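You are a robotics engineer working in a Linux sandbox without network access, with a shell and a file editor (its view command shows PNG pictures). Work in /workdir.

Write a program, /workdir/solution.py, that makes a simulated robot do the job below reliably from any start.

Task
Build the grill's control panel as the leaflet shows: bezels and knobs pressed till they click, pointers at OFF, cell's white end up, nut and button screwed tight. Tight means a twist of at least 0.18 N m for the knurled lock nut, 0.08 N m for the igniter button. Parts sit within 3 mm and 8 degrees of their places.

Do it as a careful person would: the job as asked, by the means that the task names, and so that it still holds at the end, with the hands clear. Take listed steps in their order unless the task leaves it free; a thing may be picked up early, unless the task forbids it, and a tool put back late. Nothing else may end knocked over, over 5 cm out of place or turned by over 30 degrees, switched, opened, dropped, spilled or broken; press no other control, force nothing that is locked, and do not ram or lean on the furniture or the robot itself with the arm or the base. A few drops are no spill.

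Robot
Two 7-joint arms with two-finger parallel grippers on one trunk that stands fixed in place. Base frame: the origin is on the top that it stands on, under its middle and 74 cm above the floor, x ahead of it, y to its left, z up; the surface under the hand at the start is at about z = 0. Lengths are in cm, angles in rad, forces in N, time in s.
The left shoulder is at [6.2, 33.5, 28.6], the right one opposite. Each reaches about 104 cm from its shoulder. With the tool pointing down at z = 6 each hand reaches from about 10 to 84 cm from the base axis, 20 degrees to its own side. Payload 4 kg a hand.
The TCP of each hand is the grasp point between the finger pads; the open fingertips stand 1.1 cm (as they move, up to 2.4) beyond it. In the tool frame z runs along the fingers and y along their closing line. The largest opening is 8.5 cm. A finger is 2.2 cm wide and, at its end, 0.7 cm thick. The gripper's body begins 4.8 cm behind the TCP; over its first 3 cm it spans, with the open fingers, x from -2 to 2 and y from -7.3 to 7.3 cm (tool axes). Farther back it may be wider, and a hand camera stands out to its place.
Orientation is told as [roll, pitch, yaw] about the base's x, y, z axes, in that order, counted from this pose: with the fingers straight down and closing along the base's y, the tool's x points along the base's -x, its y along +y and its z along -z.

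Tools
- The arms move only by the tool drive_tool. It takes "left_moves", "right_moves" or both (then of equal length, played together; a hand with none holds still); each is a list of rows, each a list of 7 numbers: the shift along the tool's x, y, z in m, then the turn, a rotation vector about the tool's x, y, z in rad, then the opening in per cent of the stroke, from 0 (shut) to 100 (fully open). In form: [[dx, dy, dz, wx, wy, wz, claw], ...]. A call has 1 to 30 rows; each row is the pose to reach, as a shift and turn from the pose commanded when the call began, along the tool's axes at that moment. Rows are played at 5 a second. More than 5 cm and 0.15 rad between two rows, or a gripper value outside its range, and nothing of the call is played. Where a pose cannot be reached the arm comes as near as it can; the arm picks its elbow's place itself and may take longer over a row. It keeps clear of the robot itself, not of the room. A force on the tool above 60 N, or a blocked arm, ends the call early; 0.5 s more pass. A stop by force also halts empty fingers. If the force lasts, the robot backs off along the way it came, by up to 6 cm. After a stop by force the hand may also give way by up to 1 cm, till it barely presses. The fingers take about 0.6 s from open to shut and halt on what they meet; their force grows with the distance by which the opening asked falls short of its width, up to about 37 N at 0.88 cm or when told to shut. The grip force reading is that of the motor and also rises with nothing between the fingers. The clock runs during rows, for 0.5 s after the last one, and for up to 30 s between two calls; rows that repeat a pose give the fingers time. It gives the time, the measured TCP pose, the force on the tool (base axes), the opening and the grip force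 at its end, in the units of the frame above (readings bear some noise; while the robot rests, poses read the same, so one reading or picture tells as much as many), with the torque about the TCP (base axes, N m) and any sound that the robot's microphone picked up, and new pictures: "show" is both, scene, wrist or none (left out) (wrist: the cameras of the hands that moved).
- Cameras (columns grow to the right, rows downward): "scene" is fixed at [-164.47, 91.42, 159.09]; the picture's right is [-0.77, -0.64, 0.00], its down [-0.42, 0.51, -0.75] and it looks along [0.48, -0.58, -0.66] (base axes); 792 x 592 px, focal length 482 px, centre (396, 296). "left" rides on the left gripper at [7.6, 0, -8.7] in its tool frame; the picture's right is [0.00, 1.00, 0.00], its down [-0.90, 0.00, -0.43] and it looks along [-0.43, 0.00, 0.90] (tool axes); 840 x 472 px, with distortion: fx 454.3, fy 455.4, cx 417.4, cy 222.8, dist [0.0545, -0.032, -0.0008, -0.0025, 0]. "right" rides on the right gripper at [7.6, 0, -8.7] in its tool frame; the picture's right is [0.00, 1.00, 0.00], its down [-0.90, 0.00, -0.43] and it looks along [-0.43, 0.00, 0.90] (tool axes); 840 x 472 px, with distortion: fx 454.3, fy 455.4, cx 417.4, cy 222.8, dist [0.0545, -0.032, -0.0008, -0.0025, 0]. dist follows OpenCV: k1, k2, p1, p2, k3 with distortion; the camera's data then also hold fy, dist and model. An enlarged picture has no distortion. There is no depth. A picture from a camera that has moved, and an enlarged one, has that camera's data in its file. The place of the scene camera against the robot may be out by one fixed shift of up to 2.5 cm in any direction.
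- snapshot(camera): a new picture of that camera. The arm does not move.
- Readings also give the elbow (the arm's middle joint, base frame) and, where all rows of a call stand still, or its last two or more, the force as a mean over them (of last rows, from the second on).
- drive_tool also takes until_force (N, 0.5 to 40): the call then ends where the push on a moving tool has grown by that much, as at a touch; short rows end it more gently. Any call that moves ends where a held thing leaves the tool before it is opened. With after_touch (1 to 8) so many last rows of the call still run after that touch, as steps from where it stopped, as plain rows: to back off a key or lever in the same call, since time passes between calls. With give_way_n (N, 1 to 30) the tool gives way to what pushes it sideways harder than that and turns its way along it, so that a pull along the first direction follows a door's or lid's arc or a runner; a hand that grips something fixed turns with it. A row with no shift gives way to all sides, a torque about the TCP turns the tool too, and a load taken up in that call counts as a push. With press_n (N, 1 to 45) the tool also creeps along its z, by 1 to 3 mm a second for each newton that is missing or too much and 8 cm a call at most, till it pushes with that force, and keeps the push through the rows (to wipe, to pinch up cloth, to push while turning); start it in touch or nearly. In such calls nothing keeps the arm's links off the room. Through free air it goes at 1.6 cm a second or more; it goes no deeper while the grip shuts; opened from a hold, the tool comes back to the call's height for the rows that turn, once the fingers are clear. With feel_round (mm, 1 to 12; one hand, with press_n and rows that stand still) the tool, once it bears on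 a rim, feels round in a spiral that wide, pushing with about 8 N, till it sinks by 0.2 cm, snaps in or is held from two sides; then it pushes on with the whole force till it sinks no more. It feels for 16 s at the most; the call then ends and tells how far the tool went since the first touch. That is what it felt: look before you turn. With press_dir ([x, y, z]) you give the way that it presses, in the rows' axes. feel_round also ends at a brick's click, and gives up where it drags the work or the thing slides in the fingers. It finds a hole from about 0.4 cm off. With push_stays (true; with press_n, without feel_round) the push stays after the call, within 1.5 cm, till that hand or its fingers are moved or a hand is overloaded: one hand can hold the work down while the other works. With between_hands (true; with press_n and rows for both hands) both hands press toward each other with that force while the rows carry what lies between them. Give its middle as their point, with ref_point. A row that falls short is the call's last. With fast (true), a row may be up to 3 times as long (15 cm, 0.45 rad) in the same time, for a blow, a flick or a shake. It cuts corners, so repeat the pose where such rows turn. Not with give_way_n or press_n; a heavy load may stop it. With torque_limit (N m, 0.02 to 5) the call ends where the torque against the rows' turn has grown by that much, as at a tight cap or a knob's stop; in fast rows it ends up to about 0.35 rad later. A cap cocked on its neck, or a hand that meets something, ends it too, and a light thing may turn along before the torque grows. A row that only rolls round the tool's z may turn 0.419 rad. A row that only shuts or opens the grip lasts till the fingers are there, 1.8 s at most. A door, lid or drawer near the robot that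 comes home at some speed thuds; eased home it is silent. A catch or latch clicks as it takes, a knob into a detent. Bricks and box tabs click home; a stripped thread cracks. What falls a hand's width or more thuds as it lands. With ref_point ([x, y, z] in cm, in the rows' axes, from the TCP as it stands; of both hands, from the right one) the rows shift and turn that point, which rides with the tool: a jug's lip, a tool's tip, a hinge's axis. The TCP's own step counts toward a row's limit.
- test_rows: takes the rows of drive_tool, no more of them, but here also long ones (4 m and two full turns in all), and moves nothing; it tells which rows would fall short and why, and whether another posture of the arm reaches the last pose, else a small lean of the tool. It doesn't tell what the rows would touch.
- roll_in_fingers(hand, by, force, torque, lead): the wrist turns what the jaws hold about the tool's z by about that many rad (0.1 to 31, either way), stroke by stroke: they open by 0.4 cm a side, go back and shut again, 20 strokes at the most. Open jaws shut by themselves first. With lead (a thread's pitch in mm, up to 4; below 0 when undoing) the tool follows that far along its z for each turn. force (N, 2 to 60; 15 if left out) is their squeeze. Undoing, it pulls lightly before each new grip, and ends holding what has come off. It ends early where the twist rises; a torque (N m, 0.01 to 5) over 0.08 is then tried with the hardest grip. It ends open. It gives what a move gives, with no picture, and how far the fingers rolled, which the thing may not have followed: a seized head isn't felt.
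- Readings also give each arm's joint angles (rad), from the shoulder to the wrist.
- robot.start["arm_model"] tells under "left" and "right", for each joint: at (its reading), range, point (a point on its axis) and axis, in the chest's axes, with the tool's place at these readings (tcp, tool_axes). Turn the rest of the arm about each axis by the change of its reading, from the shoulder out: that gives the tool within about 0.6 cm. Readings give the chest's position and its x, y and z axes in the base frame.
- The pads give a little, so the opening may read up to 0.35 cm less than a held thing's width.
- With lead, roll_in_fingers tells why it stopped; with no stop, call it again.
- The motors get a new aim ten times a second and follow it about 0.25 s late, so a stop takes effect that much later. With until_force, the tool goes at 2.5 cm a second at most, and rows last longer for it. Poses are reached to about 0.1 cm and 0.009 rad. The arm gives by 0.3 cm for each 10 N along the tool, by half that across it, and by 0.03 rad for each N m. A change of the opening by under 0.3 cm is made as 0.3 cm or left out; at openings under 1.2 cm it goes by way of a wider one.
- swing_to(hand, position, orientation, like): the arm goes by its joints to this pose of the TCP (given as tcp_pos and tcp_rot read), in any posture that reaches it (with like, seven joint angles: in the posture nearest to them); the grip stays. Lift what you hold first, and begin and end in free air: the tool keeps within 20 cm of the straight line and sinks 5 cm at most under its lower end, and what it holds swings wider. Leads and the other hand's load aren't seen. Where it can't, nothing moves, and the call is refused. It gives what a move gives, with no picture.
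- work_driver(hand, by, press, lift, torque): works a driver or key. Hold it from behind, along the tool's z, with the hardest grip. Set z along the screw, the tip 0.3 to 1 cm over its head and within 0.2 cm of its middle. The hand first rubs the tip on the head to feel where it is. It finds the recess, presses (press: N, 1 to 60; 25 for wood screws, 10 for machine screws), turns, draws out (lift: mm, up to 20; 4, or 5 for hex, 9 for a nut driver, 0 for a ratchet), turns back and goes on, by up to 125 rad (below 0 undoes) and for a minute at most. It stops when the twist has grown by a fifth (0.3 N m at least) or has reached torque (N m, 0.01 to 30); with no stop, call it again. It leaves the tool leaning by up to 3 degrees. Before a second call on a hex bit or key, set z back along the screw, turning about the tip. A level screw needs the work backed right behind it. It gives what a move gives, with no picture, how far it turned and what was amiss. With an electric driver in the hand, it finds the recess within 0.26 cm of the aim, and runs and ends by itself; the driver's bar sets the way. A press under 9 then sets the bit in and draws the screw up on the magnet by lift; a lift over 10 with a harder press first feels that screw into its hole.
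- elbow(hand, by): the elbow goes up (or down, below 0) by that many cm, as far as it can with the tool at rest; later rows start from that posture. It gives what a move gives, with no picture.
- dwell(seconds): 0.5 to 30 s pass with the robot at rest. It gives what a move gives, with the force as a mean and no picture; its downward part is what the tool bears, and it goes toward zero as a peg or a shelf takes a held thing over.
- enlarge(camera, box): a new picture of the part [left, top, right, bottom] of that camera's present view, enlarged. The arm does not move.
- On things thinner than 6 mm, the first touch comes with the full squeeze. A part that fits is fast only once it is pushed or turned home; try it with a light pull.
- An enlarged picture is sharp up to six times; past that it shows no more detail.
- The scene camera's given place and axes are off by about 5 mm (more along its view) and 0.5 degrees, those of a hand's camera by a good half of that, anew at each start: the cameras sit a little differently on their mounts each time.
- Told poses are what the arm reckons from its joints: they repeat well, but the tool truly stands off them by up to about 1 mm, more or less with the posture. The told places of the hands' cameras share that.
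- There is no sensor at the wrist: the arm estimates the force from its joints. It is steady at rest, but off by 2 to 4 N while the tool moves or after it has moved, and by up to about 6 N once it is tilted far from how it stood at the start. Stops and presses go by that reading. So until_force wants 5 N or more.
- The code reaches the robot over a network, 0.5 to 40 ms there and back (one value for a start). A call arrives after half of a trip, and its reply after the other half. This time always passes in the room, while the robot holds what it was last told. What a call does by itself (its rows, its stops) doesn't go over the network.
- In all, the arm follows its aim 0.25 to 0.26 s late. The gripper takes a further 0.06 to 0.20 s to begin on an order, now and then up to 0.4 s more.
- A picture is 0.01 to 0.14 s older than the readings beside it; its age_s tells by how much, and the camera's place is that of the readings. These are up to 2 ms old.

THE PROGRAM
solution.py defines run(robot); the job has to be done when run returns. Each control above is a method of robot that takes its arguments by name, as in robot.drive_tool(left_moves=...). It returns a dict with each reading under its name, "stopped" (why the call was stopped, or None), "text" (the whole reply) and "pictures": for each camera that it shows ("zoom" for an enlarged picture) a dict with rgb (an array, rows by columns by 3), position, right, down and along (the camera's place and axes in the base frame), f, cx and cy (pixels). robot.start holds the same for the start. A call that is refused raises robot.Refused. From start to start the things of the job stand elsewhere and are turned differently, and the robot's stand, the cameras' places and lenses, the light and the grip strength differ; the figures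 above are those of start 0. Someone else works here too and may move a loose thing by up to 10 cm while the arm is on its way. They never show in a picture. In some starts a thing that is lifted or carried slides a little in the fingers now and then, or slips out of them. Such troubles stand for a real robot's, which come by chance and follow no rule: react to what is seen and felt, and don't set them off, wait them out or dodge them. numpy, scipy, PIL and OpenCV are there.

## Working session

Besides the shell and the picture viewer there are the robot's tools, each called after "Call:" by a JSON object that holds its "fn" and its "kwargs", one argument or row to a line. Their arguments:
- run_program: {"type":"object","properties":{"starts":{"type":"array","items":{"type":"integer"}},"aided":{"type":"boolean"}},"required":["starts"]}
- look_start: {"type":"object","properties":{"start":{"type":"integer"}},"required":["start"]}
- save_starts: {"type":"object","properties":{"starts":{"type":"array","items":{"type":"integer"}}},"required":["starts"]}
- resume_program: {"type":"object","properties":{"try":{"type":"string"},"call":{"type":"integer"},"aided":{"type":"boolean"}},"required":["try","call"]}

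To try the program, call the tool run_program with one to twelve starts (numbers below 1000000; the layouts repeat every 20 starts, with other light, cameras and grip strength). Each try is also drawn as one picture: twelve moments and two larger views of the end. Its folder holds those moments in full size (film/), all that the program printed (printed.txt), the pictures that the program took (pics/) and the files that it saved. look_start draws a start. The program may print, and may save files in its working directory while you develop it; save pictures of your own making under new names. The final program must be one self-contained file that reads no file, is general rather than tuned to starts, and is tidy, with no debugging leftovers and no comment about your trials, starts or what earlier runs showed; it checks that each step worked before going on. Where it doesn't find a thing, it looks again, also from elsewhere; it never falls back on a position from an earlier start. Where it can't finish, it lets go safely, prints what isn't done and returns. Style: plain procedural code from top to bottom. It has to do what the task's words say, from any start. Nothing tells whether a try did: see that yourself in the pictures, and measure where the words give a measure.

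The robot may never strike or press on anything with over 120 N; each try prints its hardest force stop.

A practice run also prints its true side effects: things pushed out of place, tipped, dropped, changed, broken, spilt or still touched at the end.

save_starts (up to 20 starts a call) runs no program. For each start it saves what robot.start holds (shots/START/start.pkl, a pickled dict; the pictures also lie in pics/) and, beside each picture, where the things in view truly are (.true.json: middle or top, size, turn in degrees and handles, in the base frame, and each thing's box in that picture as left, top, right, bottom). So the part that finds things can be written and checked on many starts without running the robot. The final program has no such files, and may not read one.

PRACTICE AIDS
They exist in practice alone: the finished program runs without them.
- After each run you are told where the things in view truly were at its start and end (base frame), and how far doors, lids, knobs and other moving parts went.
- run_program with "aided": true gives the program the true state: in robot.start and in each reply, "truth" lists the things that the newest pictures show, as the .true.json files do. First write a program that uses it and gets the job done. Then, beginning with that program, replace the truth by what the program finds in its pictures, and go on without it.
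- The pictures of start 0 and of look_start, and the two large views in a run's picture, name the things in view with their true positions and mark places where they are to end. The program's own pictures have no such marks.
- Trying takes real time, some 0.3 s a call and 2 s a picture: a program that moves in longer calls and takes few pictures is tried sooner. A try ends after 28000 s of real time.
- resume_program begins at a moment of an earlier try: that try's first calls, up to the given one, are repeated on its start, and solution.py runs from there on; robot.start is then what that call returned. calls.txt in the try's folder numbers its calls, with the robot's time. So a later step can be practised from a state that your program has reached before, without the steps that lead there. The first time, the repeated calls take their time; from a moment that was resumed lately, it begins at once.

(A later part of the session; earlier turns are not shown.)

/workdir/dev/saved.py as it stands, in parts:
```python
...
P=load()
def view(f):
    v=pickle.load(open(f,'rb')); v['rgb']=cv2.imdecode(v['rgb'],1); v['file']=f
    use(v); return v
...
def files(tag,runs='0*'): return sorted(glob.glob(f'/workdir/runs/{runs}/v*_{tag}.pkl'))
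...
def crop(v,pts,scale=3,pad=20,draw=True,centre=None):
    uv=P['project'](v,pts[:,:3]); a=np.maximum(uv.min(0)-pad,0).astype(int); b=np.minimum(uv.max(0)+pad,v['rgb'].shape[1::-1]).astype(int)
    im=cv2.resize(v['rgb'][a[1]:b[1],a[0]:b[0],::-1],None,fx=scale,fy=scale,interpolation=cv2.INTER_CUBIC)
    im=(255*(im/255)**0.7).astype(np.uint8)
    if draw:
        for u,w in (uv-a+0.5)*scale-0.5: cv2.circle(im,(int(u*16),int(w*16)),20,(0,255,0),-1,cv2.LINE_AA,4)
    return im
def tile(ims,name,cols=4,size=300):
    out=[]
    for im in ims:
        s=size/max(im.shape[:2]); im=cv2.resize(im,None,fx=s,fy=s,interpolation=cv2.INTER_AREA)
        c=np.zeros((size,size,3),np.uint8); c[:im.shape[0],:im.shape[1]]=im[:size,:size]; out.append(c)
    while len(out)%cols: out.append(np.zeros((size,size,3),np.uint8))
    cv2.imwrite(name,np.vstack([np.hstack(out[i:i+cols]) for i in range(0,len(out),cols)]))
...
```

```bash
cd /workdir && grep "found valve" runs/025_start60/log.txt | cut -c1-100; for k in valve module panel nut cell button bezel knob; do echo -n "$k: "; cat runs/02[1245]_start*/log.txt | grep "sight $k \[" | sed 's/.*\] \[\([0-9.]*\), \([0-9.]*\)\].*/\2/' | sort -n | awk '{a[NR]=$1} END{for(i=1;i<=(NR<14?NR:14);i++) printf "%.2f ",a[i]; print "| median",a[int(NR/2)],"n",NR}'; done; for s in 64 65; do grep -A12 -B3 "NO GRIP" runs/025_start$s/log.txt | cut -c1-150; done; grep -A3 -B2 "sight bezel None" runs/025_start64/log.txt | tail -6 | cut -c1-150
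```

```text
[154] found valve 1.542 [35.053, 50.729, 0.0, 1.864] 
[154] found valve 1.53 [50.266, 46.775, 0.0, 1.474] 
[154] found valve 1.473 [17.252, 9.434, 0.0, 0.591] 
[154] found valve 1.441 [18.105, 23.702, 0.0, 5.225] 
[282] found valve 1.039 [50.5, 51.145, 0.0, 1.68] 
[374] found valve 1.071 [50.25, 51.161, 0.0, 4.695] 
valve: 0.30 0.32 0.33 0.35 0.35 0.36 0.36 0.36 0.36 0.36 0.43 0.43 0.44 0.46 | median 0.56 n 166
module: 0.61 0.69 0.73 0.74 0.75 0.75 0.75 0.77 0.79 0.80 0.80 0.81 0.82 0.82 | median 0.82 n 26
panel: 0.45 0.46 0.48 0.53 0.54 0.54 0.56 0.56 0.57 0.58 0.60 0.61 0.66 0.68 | median 0.58 n 20
nut: 0.62 0.62 0.63 0.68 0.69 0.69 0.70 0.71 0.74 0.74 0.76 0.77 0.77 0.77 | median 0.765 n 25
cell: 0.68 0.70 0.74 0.75 0.75 0.76 0.76 0.76 0.77 0.77 0.78 0.78 0.79 0.79 | median 0.782 n 25
button: 0.70 0.71 0.73 0.73 0.74 0.74 0.74 0.75 0.75 0.75 0.75 0.76 0.76 0.76 | median 0.754 n 23
bezel: 0.35 0.36 0.37 0.37 0.38 0.38 0.39 0.39 0.40 0.40 0.40 0.40 0.40 0.41 | median 0.48 n 94
knob: 0.38 0.52 0.52 0.54 0.56 0.56 0.57 0.57 0.57 0.58 0.60 0.61 0.62 0.62 | median 0.691 n 101
[942] choose bezel (2.9, 8.5) right at [40.997, -31.262, 0.0, 0.0] yaw 1.571 pitch 0 w 5.7 cost 0.019  end [29.941, 7.385, 8.419, 3.401, 0.0]
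[947]   sight bezel [41.108, -31.202, -0.0, -0.0] [1.0, 0.428] 
[956]   grip 0.0 30.7 [0.032, -0.008, 0.011, -0.006, -0.002] [-0.9, -0.4, -0.1]
[956]   NO GRIP [0.032, -0.008, 0.011, -0.006, -0.002] 
[958] choose bezel (2.9, 8.5) right at [41.108, -31.202, -0.0, -0.0] yaw 2.356 pitch 0 w 5.7 cost 3.019  end [29.941, 7.385, 8.419, 3.401, 0.0]
[962]   sight bezel None [0.0, 0.065] False
[965]   truth []
[965] found bezel 1.249 [22.983, -13.352, 0.0, 0.0] 
[965] choose bezel (2.9, 8.5) right at [28.989, -34.547, 0.0, 0.0] yaw 1.833 pitch -0.3 w 5.7 cost 5.919 relay end [40.0, -51.295, 2.735, 1.571, -0.3]
[971]   sight bezel [29.049, -34.568, -0.0, -0.0] [0.888, 0.547] 
[980]   grip 5.71 38.3 [0.035, 0.064, 0.005, -0.008, 0.007] [-0.6, -0.8, 0.8]
[984]   held [0.011, 0.008, -0.001] 0.0 -0.0 [0.516, 0.562]
[990]   put down [0.082, -0.006, 0.022, 0.002, -0.0]
[993] choose bezel (2.9, 8.5) right at [40.0, -51.052, 0.0, -0.259] yaw 1.05 pitch 0 w 5.7 cost 0.019  end [29.941, 7.385, 8.419, 3.401, 0.0]
[997]   sight bezel [40.098, -51.015, -0.0, -0.259] [1.0, 0.439] 
[1006]   grip 5.57 39.1 [0.022, 0.015, 0.051, 0.001, 0.002] [-0.2, 0.1, 1.1]
[550] choose nut (0, 0) left at [58.87, 33.115, 0.0, 0.0] yaw 4.189 pitch 0 w 3.35 cost 1.458  end [27.165, 4.015, 8.906, 3.142, 0.0]
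[554]   sight nut [58.799, 33.026, 0.0, 0.0] [1.0, 0.63] 
[562]   grip 0.0 39.7 [-0.049, -0.076, -0.036, 0.003, 0.003] [1.3, -0.9, 1.0]
[562]   NO GRIP [-0.049, -0.076, -0.036, 0.003, 0.003] 
[565] choose nut (0, 0) left at [58.799, 33.026, 0.0, 0.0] yaw 4.974 pitch 0 w 3.35 cost 4.458  end [27.165, 4.015, 8.906, 3.927, 0.0]
[567]   sight nut None [0.0, 0.071] False
[570]   truth []
[570] found nut 1.701 [51.761, 33.719, 0.0, 0.0] 
[583] choose nut (0, 0) left at [51.761, 33.719, 0.0, 0.0] yaw 1.309 pitch 0 w 3.35 cost 1.458  end [27.165, 4.015, 8.906, 0.262, 0.0]
[587]   sight nut [51.7, 33.752, 0.0, 0.0] [1.0, 0.772] 
[595]   grip 3.36 48.3 [-0.01, -0.002, -0.026, 0.0, -0.009] [-0.1, -0.1, -0.1]
[600]   held [0.007, -0.036, -0.003] 0.0 -0.0 [0.775, 0.746]
[608]   lowered [-0.018, 0.01, 0.603, 0.0, 0.002] [-0.1, -0.6, 1.0]
[676]   rolled 14.486 None [27.16, 3.99, 9.01, -1.653, 0.0]
[715]   rolled 4.259 the twist at the wrist rose to the torque asked for [27.09, 4.02, 8.89, 1.222, -0.005]
[717]   seated nut 0.793 [-0.018, -0.04, -0.0, 0.0] 
[1072]   seated bezel 0.421 [0.05, -0.017, 0.0, 0.0] 
[1072] choose bezel (2.9, -18.5) left at [22.983, -13.352, 0.0, 0.0] yaw 3.142 pitch 0.5 w 5.7 cost 10.821 relay end [45.661, -8.661, 2.782, 2.356, 0.
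[1076]   sight bezel None [0.0, 0.147] False
[1079]   truth []
[1115] found bezel 1.607 [49.418, -35.398, 0.0, 0.0] 
[1135] choose bezel (2.9, -18.5) right at [49.418, -35.398, 0.0, 0.0] yaw 1.047 pitch 0 w 5.7 cost 0.178  end [29.886, -19.615, 8.419, 2.354, 0.0]
```

```bash
cd /workdir && cat > /tmp/p.py <<'EOF'
import sys; sys.path.insert(0,'/workdir/dev')
from saved import *
ims=[]
for f in files('sight_valve','025_start60')[1:6]+files('held_valve','025_start60')[2:7]:
    v=view(f); P['world']['things']=[]
    if 'sight' in f: p=v['place'] if v['place'] is not None else v['guess']; w=P['place_frame'](p)
    else: w=P['tool_frame'](v['tool'])@v['load']['frame']
    ims.append(crop(v,P['out_of'](w,P['visible_edges'](v,'valve',w)[::2,:3]),2,35))
tile(ims,'/tmp/f1.png',5,280)
EOF
python3 /tmp/p.py
```

```text
(no output)
```

View /tmp/f1.png

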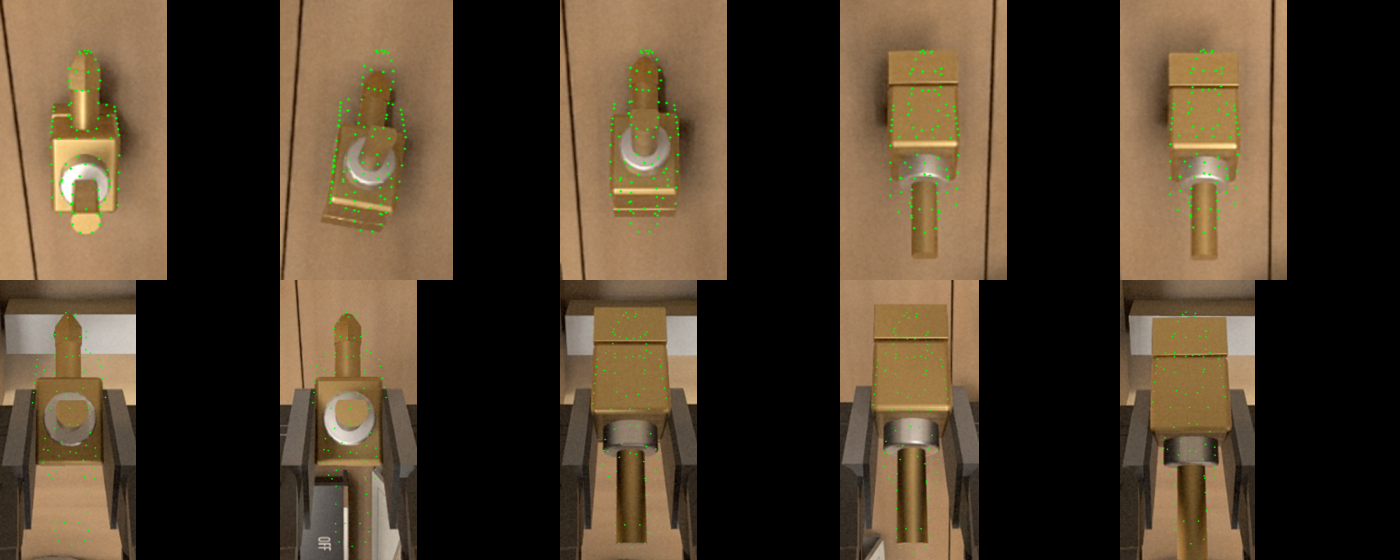

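```bash
cd /workdir; wc -l src/*.py; cat src/g_work.py
```

```text
   44 src/a_head.py
  185 src/b_motion.py
  162 src/c_parts.py
  329 src/d_vision.py
  139 src/e_room.py
  282 src/f_survey.py
  456 src/g_work.py
 1597 total


# ---------------------------------------------------------------- planning a grasp

YAWS = np.arange(24) * TAU / 24
PITCHES = (0, 0.3, -0.3, 0.5, -0.5, 0.75, -0.75)
HOVER = 9.0


def backed(pose, by):
    return np.array([*(pose[:3] - by * tool_axes(pose)[:, 2]), *pose[3:]])


def grasp_pose(place, grip, yaw, pitch):
    width, height, x = grip
    tip = spread(np.array([[x, 0, height + 1.1 * abs(math.sin(pitch))]]), place)[0]
    tip[:2] -= math.sin(pitch) * heading(yaw)
    return backed(np.array([*tip, yaw, pitch]), fingertip(width))


def as_load(thing, width, where):
    """A thing in the hand, from its frame in the tool's.

    The pitch holds it upright but for the tilt that is left; then at is its foot, and turn its yaw against the tool's."""
    upright = math.atan2(where[0, 2], -where[2, 2])
    pitch = upright if -0.8 < upright < 1.2 else float(np.clip(upright, -0.65, 1.15))
    axes, tilt = tool_axes([0, 0, 0, 0, pitch]), abs(upright - pitch)
    x, y, _ = axes @ where[:3, 0]
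    at = where[:3, 3] - axes[2] * BULK[thing['kind']][0][3] * math.sin(tilt)
    return dict(thing=thing, width=width, frame=where, at=at, pitch=pitch, tilt=tilt, turn=math.atan2(y, x))


def load_of(thing, grip, yaw, pitch):
    pose = grasp_pose(thing['place'], grip, yaw, pitch)
    return as_load(thing, grip[0], np.linalg.inv(tool_frame(pose)) @ frame_of(thing))


def holding_pose(load, point, yaw):
    """The pose at which the load stands upright on this point."""
    pose = np.array([*point[:3], yaw, load['pitch']], float)
    pose[:3] -= tool_axes(pose) @ load['at']
    return pose


def seat_poses(hand, load, seat):
    """The poses that hold the load in its seat, each with its cost, best first."""
    kind = load['thing']['kind']
    place, posts, above = seat_place(hand, kind, seat), obstacles(load['thing']), PARTS[kind]['entry'] + 4
    yaws = place[3] + (np.array(PARTS[kind]['keyed']) - load['turn'] if 'keyed' in PARTS[kind] else YAWS)
    poses = [holding_pose(load, place, yaw) for yaw in yaws]
    costs = [awkwardness(hand, [pose, raised(pose, above)], load['width'] + 0.9, posts) for pose in poses]
    return [(costs[k], poses[k]) for k in np.argsort(costs) if costs[k] < math.inf]


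def ways_round(kind):
    """The tool's yaws against a part at which it can be taken for building in."""
    return np.array(PARTS[kind].get('faces', YAWS))


def seat_costs(kind, seat):
    """For each hand, what the seat costs with the part held each way round."""
    turns = ways_round(kind)
    loads = [load_of(dict(kind=kind, place=np.zeros(4)), PARTS[kind]['grip'], turn, 0) for turn in turns]
    return {hand: np.resize([min([cost for cost, _ in seat_poses(hand, load, seat)] + [60.0])
                             for load in (loads if 'keyed' in PARTS[kind] else loads[:1])], len(turns)) for hand in SIDE}


def grasp_cost(hand, pose, width, posts):
    return awkwardness(hand, [pose, backed(pose, HOVER)], width + 1.6, posts)


def spare_poses(hand, load):
    """Poses that set the load on free bench from where it is easily built in, each with its cost, best first."""
    thing, at_seat = load['thing'], world['seat costs']
    spots, posts, grip = world['bare'][world['bare'][:, 0] > 8][::3], obstacles(thing), PARTS[thing['kind']]['grip']
    avoided = np.vstack([posts] + [(*spot, 7, 3) for _, spot in world['false']])
    aside = cdist(spots, avoided[:, :2]) - avoided[:, 3]
    costs = 8 * ramp((aside - 0.4 * np.minimum(avoided[:, 2], 22)).min(1), 7, 1) + np.where(aside.min(1) < 4, math.inf, 0)
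    costs += 0.05 * np.linalg.norm(spots - thing['place'][:2], axis=1)
    stretch = {arm: 0.4 * np.maximum(np.abs(np.linalg.norm(spots - shoulder(arm)[:2], axis=1) - 43) - 12, 0) for arm in SIDE}
    order = costs + stretch[hand] + np.min([stretch[arm] + at_seat[arm].min() for arm in SIDE], 0)
    options = []
    for _ in range(14):
        k = order.argmin()
        order[np.linalg.norm(spots - spots[k], axis=1) < 4] = math.inf
        again = {arm: np.array([grasp_cost(arm, grasp_pose([*spots[k], 0, 0], grip, yaw, 0), grip[0], posts) for yaw in YAWS])
                 for arm in SIDE}
        for yaw in YAWS:
            pose = holding_pose(load, [*spots[k], 0], yaw)
            index = np.round((yaw + load['turn'] + ways_round(thing['kind'])) / YAWS[1]).astype(int) % len(YAWS)
            later = min((again[arm][index] + at_seat[arm]).min() for arm in SIDE) - min(at_seat[arm].min() for arm in SIDE)
            options.append((costs[k] + grasp_cost(hand, pose, load['width'], posts) + min(later, 30), pose))
    return sorted((option for option in options if option[0] < math.inf), key=lambda option: option[0])


def grips_on(thing):
    """The ways to close on a thing: a grip, the tool's yaw and pitch, and a cost that is 0 where it can be built in so."""
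    part, turn = PARTS[thing['kind']], thing['place'][3]
    if 'lie' in thing:
        # A fallen part comes first; the hand takes it from one end and swings it up.
        grip, yaws = part.get('handle', part['grip']), (turn, turn + math.pi) if abs(thing['lie'][2, 2]) < 0.96 else YAWS
        loads = [(yaw, pitch, load_of(thing, grip, yaw, pitch)) for pitch in (*PITCHES, -0.6, 0.95, 1.1) for yaw in yaws]
        return [(grip, yaw, pitch, abs(pitch) + 2 * abs(load['pitch']) + 12 * load['tilt'] - 50)
                for yaw, pitch, load in loads if load['tilt'] < 1.45]
    grips = [(part['grip'], turn + ways_round(thing['kind']), 0)] + ([(part['handle'], YAWS, 2)] if 'handle' in part else [])
    return [(grip, yaw, pitch, extra + 3 * abs(pitch)) for grip, yaws, extra in grips for pitch in PITCHES for yaw in yaws]


def grasp_options(kind):
    """Ways to take a part of this kind, best first. In a relay it is only moved to where it is easier to take."""
    at_seat, options = world['seat costs'], []
    for thing, hand in itertools.product(loose(kind), SIDE):
        posts = obstacles(thing)
        for (grip, yaw, pitch, extra), seat_cost in zip(grips_on(thing), itertools.cycle(at_seat[hand])):
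            pose = grasp_pose(thing['place'], grip, yaw, pitch)
            cost = grasp_cost(hand, pose, grip[0], posts) + 0.3 * (hand != world['working']) + 3 * thing['failures']
            cost += 4 * sum(hand == other and np.abs(pose - tried).max() < 0.6 for other, tried in world['tried'])
            option = dict(thing=thing, hand=hand, grip=grip, yaw=yaw, pitch=pitch)
            if not extra:
                options.append(dict(option, cost=cost + seat_cost, relay=False))
            if kind != 'panel':
                cost += min(at_seat[arm].min() for arm in SIDE) + 5 + 6 * thing['relays'] + extra
                options.append(dict(option, cost=cost, relay=True))
    return sorted((option for option in options if option['cost'] < math.inf), key=lambda option: option['cost'])


def choose(robot, kind, seat):
    """The best way to take a part that the arm can follow from the grasp to the seat."""
    world['seat costs'] = seat_costs(kind, seat)
    for option in grasp_options(kind)[:80]:
        thing, hand, grip, yaw, pitch = (option[name] for name in ('thing', 'hand', 'grip', 'yaw', 'pitch'))
        pose, load = wound(hand, grasp_pose(thing['place'], grip, yaw, pitch)), load_of(thing, grip, yaw, pitch)
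        hover = backed(pose, HOVER)
        use(robot, hand, hover)
        way = route(hand, here(hand), hover, grip[0] + 1.6) + [pose, hover]
        if in_reach(robot, hand, way, grip[0] + 1.6):
            ends = spare_poses(hand, load) if option['relay'] else seat_poses(hand, load, seat)
            ends.sort(key=lambda end: end[0] + 0.3 * abs(twist(hand, end[1]) - twist(hand, pose)))
            for _, end in ends[:6]:
                end = wound(hand, end)
                if in_reach(robot, hand, way + route(hand, hover, raised(end, PARTS[kind]['entry'] + 4), grip[0], load) + [end], grip[0]):
                    log('choose', kind, seat, hand, 'at', thing['place'], 'yaw', yaw, 'pitch', pitch, 'w', grip[0], 'cost', option['cost'], 'relay' if option['relay'] else '', 'end', end)  # dev
                    return dict(option, end=end)
    return None


# ---------------------------------------------------------------- taking and putting down

def holds(hand, load):
    return abs(reading(hand, 'opening') - load['width']) < min(0.4, 0.5 * load['width'])


def stand_still(robot, hand, opening, rows=2, **options):
    """Works the fingers, or presses, where the hand is."""
    world['opening'][hand] = opening
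    return note(robot.drive_tool(**{hand + '_moves': [[0, 0, 0, 0, 0, 0, claw(opening)]] * rows}, **options))


def let_go(robot, hand, width):
    stand_still(robot, hand, width + 0.9)
    move(robot, hand, [backed(here(hand), HOVER)], width + 0.9)


def forget(thing):
    world['things'] = [other for other in world['things'] if other is not thing]


def seek(robot, hand, thing, near):
    """Looks for a part that has gone from near this place: first from above it, then from all round."""
    forget(thing)
    move(robot, hand, [raised(here(hand), 3), raised(here(hand), max(3, 26 - here(hand)[2]))], reading(hand, 'opening'))
    stand_still(robot, hand, FULL_OPENING)
    view = look(robot, hand)
    save('dropped_' + thing['kind'], view, kind=thing['kind'], things=[dict(t) for t in world['things']]); log('  truth', [(t['centre'], t['yaw'], t['tilt']) for t in world['now'].get('truth', []) if t['name'] == NAMES[thing['kind']]])  # dev
    list_things(candidates([view], [thing['kind']], (*near[:2], 0), 18))
    look_again(robot, thing['kind'], near)


def sight(robot, hand, thing):
    """Measures a loose thing in a fresh picture. False if it is not there as it was thought to be."""
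    view, kind, before = look(robot, hand), thing['kind'], thing['place']
    if 'lie' in thing:
        share, where = fit_shape([view], kind, frame_of(thing), frame(before[:3], np.eye(3)),
                                 trials(0.4, 0.4, 0.1, 0, 0, 0.1), (0.3, 0.3, 0.1, 0.03, 0.03, 0.1))
        save('sight_fallen', view, kind=kind, thing=dict(thing), where=where); log('  sight fallen', share, (where - frame_of(thing))[:3, 3], [(t['centre'], t['yaw'], t['tilt']) for t in world['now'].get('truth', []) if t['name'] == NAMES[kind] and math.dist(t['centre'][:2], before[:2]) < 6])  # dev
        thing.update(as_fallen(kind, where))
        place = thing['place'] if share > 0.27 else None
    else:
        place = measure(view, kind, before, 2.1)
        save('sight_' + kind, view, kind=kind, guess=before, place=place)  # dev
        log('  sight', kind, place, np.array(view.get('last', (0, 0))[:2]), place is not None and versus_truth(kind, place, True))  # dev
    if place is None:
        world['false'].append((kind, before[:2]))
        seek(robot, hand, thing, before)
        return False
    thing['place'] = place
    turn_counts = 'keyed' in PARTS[kind] or 'lie' in thing
    return np.linalg.norm(place[:2] - before[:2]) < 1.5 and abs(wrap(place[3] - before[3])) * turn_counts < 0.3


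def view_across(hand, place):
    """A pose from which the camera takes in the whole panel."""
    poses = [raised(grasp_pose(place, (0, 0, ROW_X), place[3] + side, 0), 21) for side in (0, math.pi)]
    return min(poses, key=lambda pose: awkwardness(hand, [pose], FULL_OPENING, obstacles()))


def take(robot, plan):
    """Grips the thing after a last look at it, and lifts it. Gives the load, or None."""
    thing, hand, grip, yaw, pitch = (plan[name] for name in ('thing', 'hand', 'grip', 'yaw', 'pitch'))
    opening, planned, large = grip[0] + 1.6, thing['place'], thing['kind'] == 'panel'
    pose = grasp_pose(planned, grip, yaw, pitch)
    world['tried'].append((hand, pose))
    if not travel(robot, hand, view_across(hand, planned) if large else backed(pose, HOVER), FULL_OPENING if large else opening):
        return None
    if not sight(robot, hand, thing):
        return None
    yaw += wrap(thing['place'][3] - planned[3]) * ('faces' in PARTS[thing['kind']] or 'lie' in thing)
    pose = wound(hand, grasp_pose(thing['place'], grip, yaw, pitch))
    if large and not travel(robot, hand, backed(pose, HOVER), opening):
        return None
    pose[3] = here(hand)[3] + wrap(pose[3] - here(hand)[3])
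    move(robot, hand, [backed(pose, HOVER - 1)], opening)
    if move(robot, hand, [pose], opening, step=0.8, until_force=8) and settle(robot, hand, pose, opening):
        stand_still(robot, hand, 0)
        gripped = tool_frame(pose) @ frame(into(tool_frame(pose), here(hand)[:3]) * [1, 0, 1], np.eye(3))
        load = as_load(thing, grip[0], np.linalg.inv(gripped) @ frame_of(thing))
        log('  grip', reading(hand, 'opening'), reading(hand, 'grip_force'), here(hand) - pose, reading(hand, 'wrist_force'))  # dev
        if holds(hand, load):
            world['tried'].pop()
            move(robot, hand, [raised(pose, 1 + 2 * abs(pitch)), raised(backed(pose, HOVER + 4 * large), 2 * abs(pitch))], 0, step=2.5)
            return dict(load, taken=pose)
    log('  NO GRIP', here(hand) - pose, versus_truth(thing['kind'], thing['place']))  # dev
    thing['failures'] += 1
    let_go(robot, hand, opening - 0.9)
    if 'lie' in thing:
        world['false'].append((thing['kind'], thing['place'][:2]))
        seek(robot, hand, thing, thing['place'])
    return None


def as_held(view, load):
    """The load as the picture shows it to sit in the fingers; as it was gripped, if the picture leaves doubt."""
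    kind, tool = load['thing']['kind'], tool_frame(view['tool'])
    where, pads = tool @ load['frame'], tool @ frame([0, 0, fingertip(load['width']) - 1], np.eye(3))
    edges, slides = visible_edges(view, kind, where), trials(0.7, 0, 0.7, 0, 0.3, 0) + [0, 0, 0.4, 0, 0, 0]
    share, found = fit_edges([view], [edges], where, pads, trials(0.2, 0, 0, 0, 0, 0), (0.3, 0.1, 0.05, 0.02, 0.005, 0.01))
    _, slid = fit_edges([view], [edges], where, pads, slides, (2, 0.1, 2, 0.02, 1, 0.01))
    rival, slid = fit_edges([view], [visible_edges(view, kind, slid)], slid, pads, np.zeros((1, 6)), (1, 0.1, 1, 0.02, 0.5, 0.01))
    view['last'] = (share, rival, into(tool, slid[:3, 3]) - load['at'], as_load(load['thing'], 0, np.linalg.inv(tool) @ slid)['pitch'] - load['pitch'])  # dev
    if rival > share + 0.1:
        share, found = rival, slid
    turn = pointer_turn(view, found) if kind == 'knob' else 0.0
    held = as_load(load['thing'], load['width'], np.linalg.inv(tool) @ found @ place_frame([0, 0, 0, turn or 0.0]))
    t = [true_place(t, kind) for t in world['now'].get('truth', []) if t['name'] == NAMES[kind]]  # dev
    if t: t = min(t, key=lambda q: np.linalg.norm(q[0][:3] - view['tool'][:3])); t = ('truly', into(tool, t[0][:3]) - load['at'], wrap(t[0][3] - view['tool'][3] - load['turn']), 'tilt', t[1])  # dev
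    log('  held', held['at'] - load['at'], held['pitch'] - load['pitch'], wrap(held['turn'] - load['turn']), np.array(view['last'][:2]), *t)  # dev
    save('held_' + kind, view, kind=kind, load={k: v for k, v in load.items() if k != 'thing'}, jig=world['jig'])  # dev
    return held if share > 0.33 else load


def put_down(robot, hand, load, end):
    """Stands the load on the bench at the planned pose. False if it does not get there."""
    thing, point = load['thing'], end[:3] + tool_axes(end) @ load['at']
    if not (travel(robot, hand, raised(end, HOVER + 4 * (thing['kind'] == 'panel')), 0, load) and holds(hand, load)):
        return False
    held = as_held(look(robot, hand), load)
    pose = holding_pose(held, point, here(hand)[3])
    move(robot, hand, [[*pose[:2], here(hand)[2], *pose[3:]]], 0)
    move(robot, hand, [raised(pose, 1)], 0, step=1.5, until_force=10)
    if holds(hand, load):
        move(robot, hand, [raised(pose, -0.5)], 0, step=0.2, until_force=6)
    log('  put down', here(hand) - pose)  # dev
    if not holds(hand, load) or here(hand)[2] > pose[2] + 1.0:
        world['false'].append((None, point[:2]))
        return False
    thing['place'] = np.array([*point[:2], 0, pose[3] + held['turn']])
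    thing.pop('lie', None)
    let_go(robot, hand, load['width'])
    return True


def set_aside(robot, hand, load, end):
    """Empties the hand: at the planned pose, or else on other free bench. Looks for a load that has slipped out."""
    thing = load['thing']
    for attempt in range(4):
        if not holds(hand, load):
            log('  DROPPED', thing['kind'], here(hand))  # dev
            seek(robot, hand, thing, here(hand))
            return
        if attempt:
            spare = [pose for _, pose in spare_poses(hand, load) if thing['kind'] != 'panel']
            end = next((pose for pose in spare[:12] if in_reach(robot, hand, route(hand, here(hand), pose, 0, load), 0)), load['taken'])
        if put_down(robot, hand, load, end):
            return
    move(robot, hand, [raised(here(hand), 1 - here(hand)[2])], 0, step=0.5, until_force=6)
    let_go(robot, hand, load['width'])
    raise Unfinished('a ' + thing['kind'] + ' could not be set down')


# ---------------------------------------------------------------- building in

TIGHT = {'nut': 0.26, 'button': 0.14}
CLICKED = ('bezel', 'knob')


def lower_in(robot, hand, load, pose):
    """Lowers the load into its seat, feeling for it if it stands on the rim. True once it is down."""
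    part = PARTS[load['thing']['kind']]
    above = raised(pose, part['entry'] + 0.5)
    move(robot, hand, [[*pose[:2], here(hand)[2], *pose[3:]]], 0)
    if not (move(robot, hand, [above], 0, step=1.0, until_force=10) and settle(robot, hand, above, 0) and holds(hand, load)):
        log('  NOT ABOVE', here(hand) - above)  # dev
        return False
    move(robot, hand, [raised(pose, -0.3)], 0, step=0.25, until_force=6)
    log('  lowered', here(hand) - pose, reading(hand, 'wrist_force'))  # dev
    for options in ({}, {'feel_round': 4}):
        if here(hand)[2] - pose[2] > part['rest'] and holds(hand, load):
            stand_still(robot, hand, 0, rows=8, press_n=10, **options)
            log('  pressed', options, here(hand) - pose, reading(hand, 'wrist_force'), (world['now']['stopped'] or '')[28:90])  # dev
    return here(hand)[2] - pose[2] < part['rest'] and holds(hand, load)


def screw_tight(robot, hand, load, place):
    """Screws on the nut or the button from a grip on the neck's axis. True if it ran down its thread and is tight."""
    kind, foot = load['thing']['kind'], here(hand)[:3] + tool_axes(here(hand)) @ load['at']
    stand_still(robot, hand, load['width'] + 0.9)
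    settle(robot, hand, grasp_pose([*place[:2], foot[2], 0], PARTS[kind]['grip'], here(hand)[3], 0), load['width'] + 0.9)
    for _ in range(2):
        stand_still(robot, hand, 0)
        stand_still(robot, hand, 0, rows=6, press_n=6)
        rolled, stopped = 0.0, None
        while not stopped and rolled < 60:
            reply = note(robot.roll_in_fingers(hand=hand, by=20, lead=2, torque=TIGHT[kind]))
            rolled, stopped = rolled + max(reply['fingers rolled'], 1), reply['stopped']
            log('  rolled', reply['fingers rolled'], reply['stopped'], here(hand))  # dev
        if rolled > 10:
            return 'twist' in (stopped or '')
        note(robot.roll_in_fingers(hand=hand, by=-rolled - 1, lead=-2))
    return False


def click_home(robot, hand, load, clicks):
    """Presses a bezel or knob till one more click than these is heard: first in the grip, then on its top."""
    kind, pose = load['thing']['kind'], here(hand)
    for force in (14, 22):
        if world['clicks'] == clicks:
            stand_still(robot, hand, 0, rows=6, press_n=force)
            log('  press', force, here(hand) - pose)  # dev
    if world['clicks'] == clicks:
        top, opening = (3.2, 0) if kind == 'knob' else (1.3, 4.4)
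        top = pose[2] + (tool_axes(pose) @ load['at'])[2] + top + fingertip(opening)
        stand_still(robot, hand, load['width'] + 0.9)
        move(robot, hand, [[*pose[:2], top + 2.5, pose[3], 0]], load['width'] + 0.9, step=5)
        settle(robot, hand, np.array([*pose[:2], top + 1.5, pose[3], 0]), world['opening'][hand])
        stand_still(robot, hand, opening)
        move(robot, hand, [[*pose[:2], top - 0.8, pose[3], 0]], opening, step=0.25, until_force=6)
        log('  on top', here(hand)[2] - top)  # dev
        for force in (30, 38, 45):
            if world['clicks'] == clicks:
                stand_still(robot, hand, opening, rows=8, press_n=force)
                log('  press top', force, here(hand)[2] - top)  # dev
        for _ in range(2):
            move(robot, hand, [[*pose[:2], top + 3, pose[3], 0]], opening, step=5)
    return world['clicks'] > clicks


def seen_seated(robot, hand, thing, place):
    """Whether a picture, from here or from the side, shows the part in its seat."""
    start = here(hand)
    for aside in (0, 4, -3):
        if aside:
            pose = raised(start, 5) + [*aside * heading(start[3]), 0, 0, 0]
            if not in_reach(robot, hand, [pose], FULL_OPENING) or gaps(hand_balls(FULL_OPENING), pose, obstacles()).min() < 1:
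                continue
            move(robot, hand, [pose], FULL_OPENING)
        view = look(robot, hand)
        share, found = fit_place(view, thing['kind'], place, 0.3, thing)
        miss = np.abs(found - place)
        save('built_' + thing['kind'], view, kind=thing['kind'], place=place, things=[dict(t) for t in world['things']]); log('  seated', thing['kind'], share, found - place, versus_truth(thing['kind'], place, True))  # dev
        if share > (0.3 if thing['kind'] == 'bezel' else 0.45) and miss[:2].max() < 0.35 and abs(wrap(miss[3])) < 0.12:
            return True
    return False


def build_in(robot, hand, load, seat, end):
    """Carries the load to its seat and makes it fast there. False if it is still in the hand, or lost."""
    thing, kind, clicks = load['thing'], load['thing']['kind'], world['clicks']
    part, place = PARTS[kind], seat_place(hand, kind, seat)
    if not (travel(robot, hand, raised(end, part['entry'] + 4), 0, load) and holds(hand, load)):
        return False
    held, yaw = as_held(look(robot, hand), load), here(hand)[3]
    if abs(held['pitch']) > 0.035 or np.abs(held['at'] - load['at']).max() > 0.55:
        log('  SLID')  # dev
        return False
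    if 'keyed' in part:
        turn = min(part['keyed'], key=lambda turn: abs(wrap(place[3] + turn - held['turn'] - yaw)))
        place, yaw = place + [0, 0, 0, turn], yaw + wrap(place[3] + turn - held['turn'] - yaw)
    fastened = kind in TIGHT or kind in CLICKED
    if not lower_in(robot, hand, held, holding_pose(held, place, yaw)) and (holds(hand, load) or fastened):
        move(robot, hand, [raised(here(hand), 3), raised(here(hand), HOVER)], 0, step=1.5)
        return False
    fast = not fastened or (screw_tight(robot, hand, held, place) if kind in TIGHT else click_home(robot, hand, held, clicks))
    let_go(robot, hand, max(load['width'], reading(hand, 'opening') - 0.9))
    if not fast:
        raise Unfinished('a ' + kind + ' is in its seat but not fast')
    thing['place'], thing['built'] = place, seen_seated(robot, hand, thing, place)
    if fastened and not thing['built']:
        print('A', kind, 'is fast, but the pictures do not confirm how it sits.')
        thing['built'] = True
    return thing['built']


def fill(robot, kind, seat):
    """Builds one part of this kind into this seat."""
    searches = 0
    for _ in range(12):
        if not loose(kind):
            if searches == 2:
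                break
            searches += 1
            look_again(robot, kind)
        plan = choose(robot, kind, seat)
        if plan is None:
            log('  NO PLAN', [t['place'].round(1).tolist() for t in loose(kind)])  # dev
            world['false'] = [(kind, thing['place'][:2]) for thing in loose(kind)]
            for thing in loose(kind):
                forget(thing)
            continue
        load = take(robot, plan)
        if load and not plan['relay'] and build_in(robot, plan['hand'], load, seat, plan['end']):
            return
        if load:
            plan['thing']['relays'] += plan['relay']
            set_aside(robot, plan['hand'], load, plan['end'] if plan['relay'] else load['taken'])
    raise Unfinished('no ' + kind + ' could be found and built in')


def run(robot):
    world.update(now={}, clicks=0, wood={}, jig={}, working=None, things=[], posts=np.zeros((0, 4)), false=[], tried=[], lost={},
                 mount={hand: np.zeros(6) for hand in SIDE}, opening={hand: FULL_OPENING for hand in SIDE})
    note(robot.start)
    world['shoulders'] = {hand: np.array(robot.start['arm_model'][hand]['point'][0]) * [1, 1, 0] + robot.start['chest position']
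                          for hand in SIDE}
    steps = [(kind, seat) for kind, part in PARTS.items() for seat in part['seats']]
    try:
        survey(robot)
        while steps:
            fill(robot, *steps[0])
            steps.pop(0)
    except (Unfinished, robot.Refused) as why:
        print('Stopped:', why)
        print('Not done:', ', '.join(kind for kind, _ in steps))
    except Exception: import traceback; log(traceback.format_exc()); print('CRASH')  # dev
    if world['working']:
        park(robot, world['working'])
    log('END', len(steps), 'left')  # dev
```

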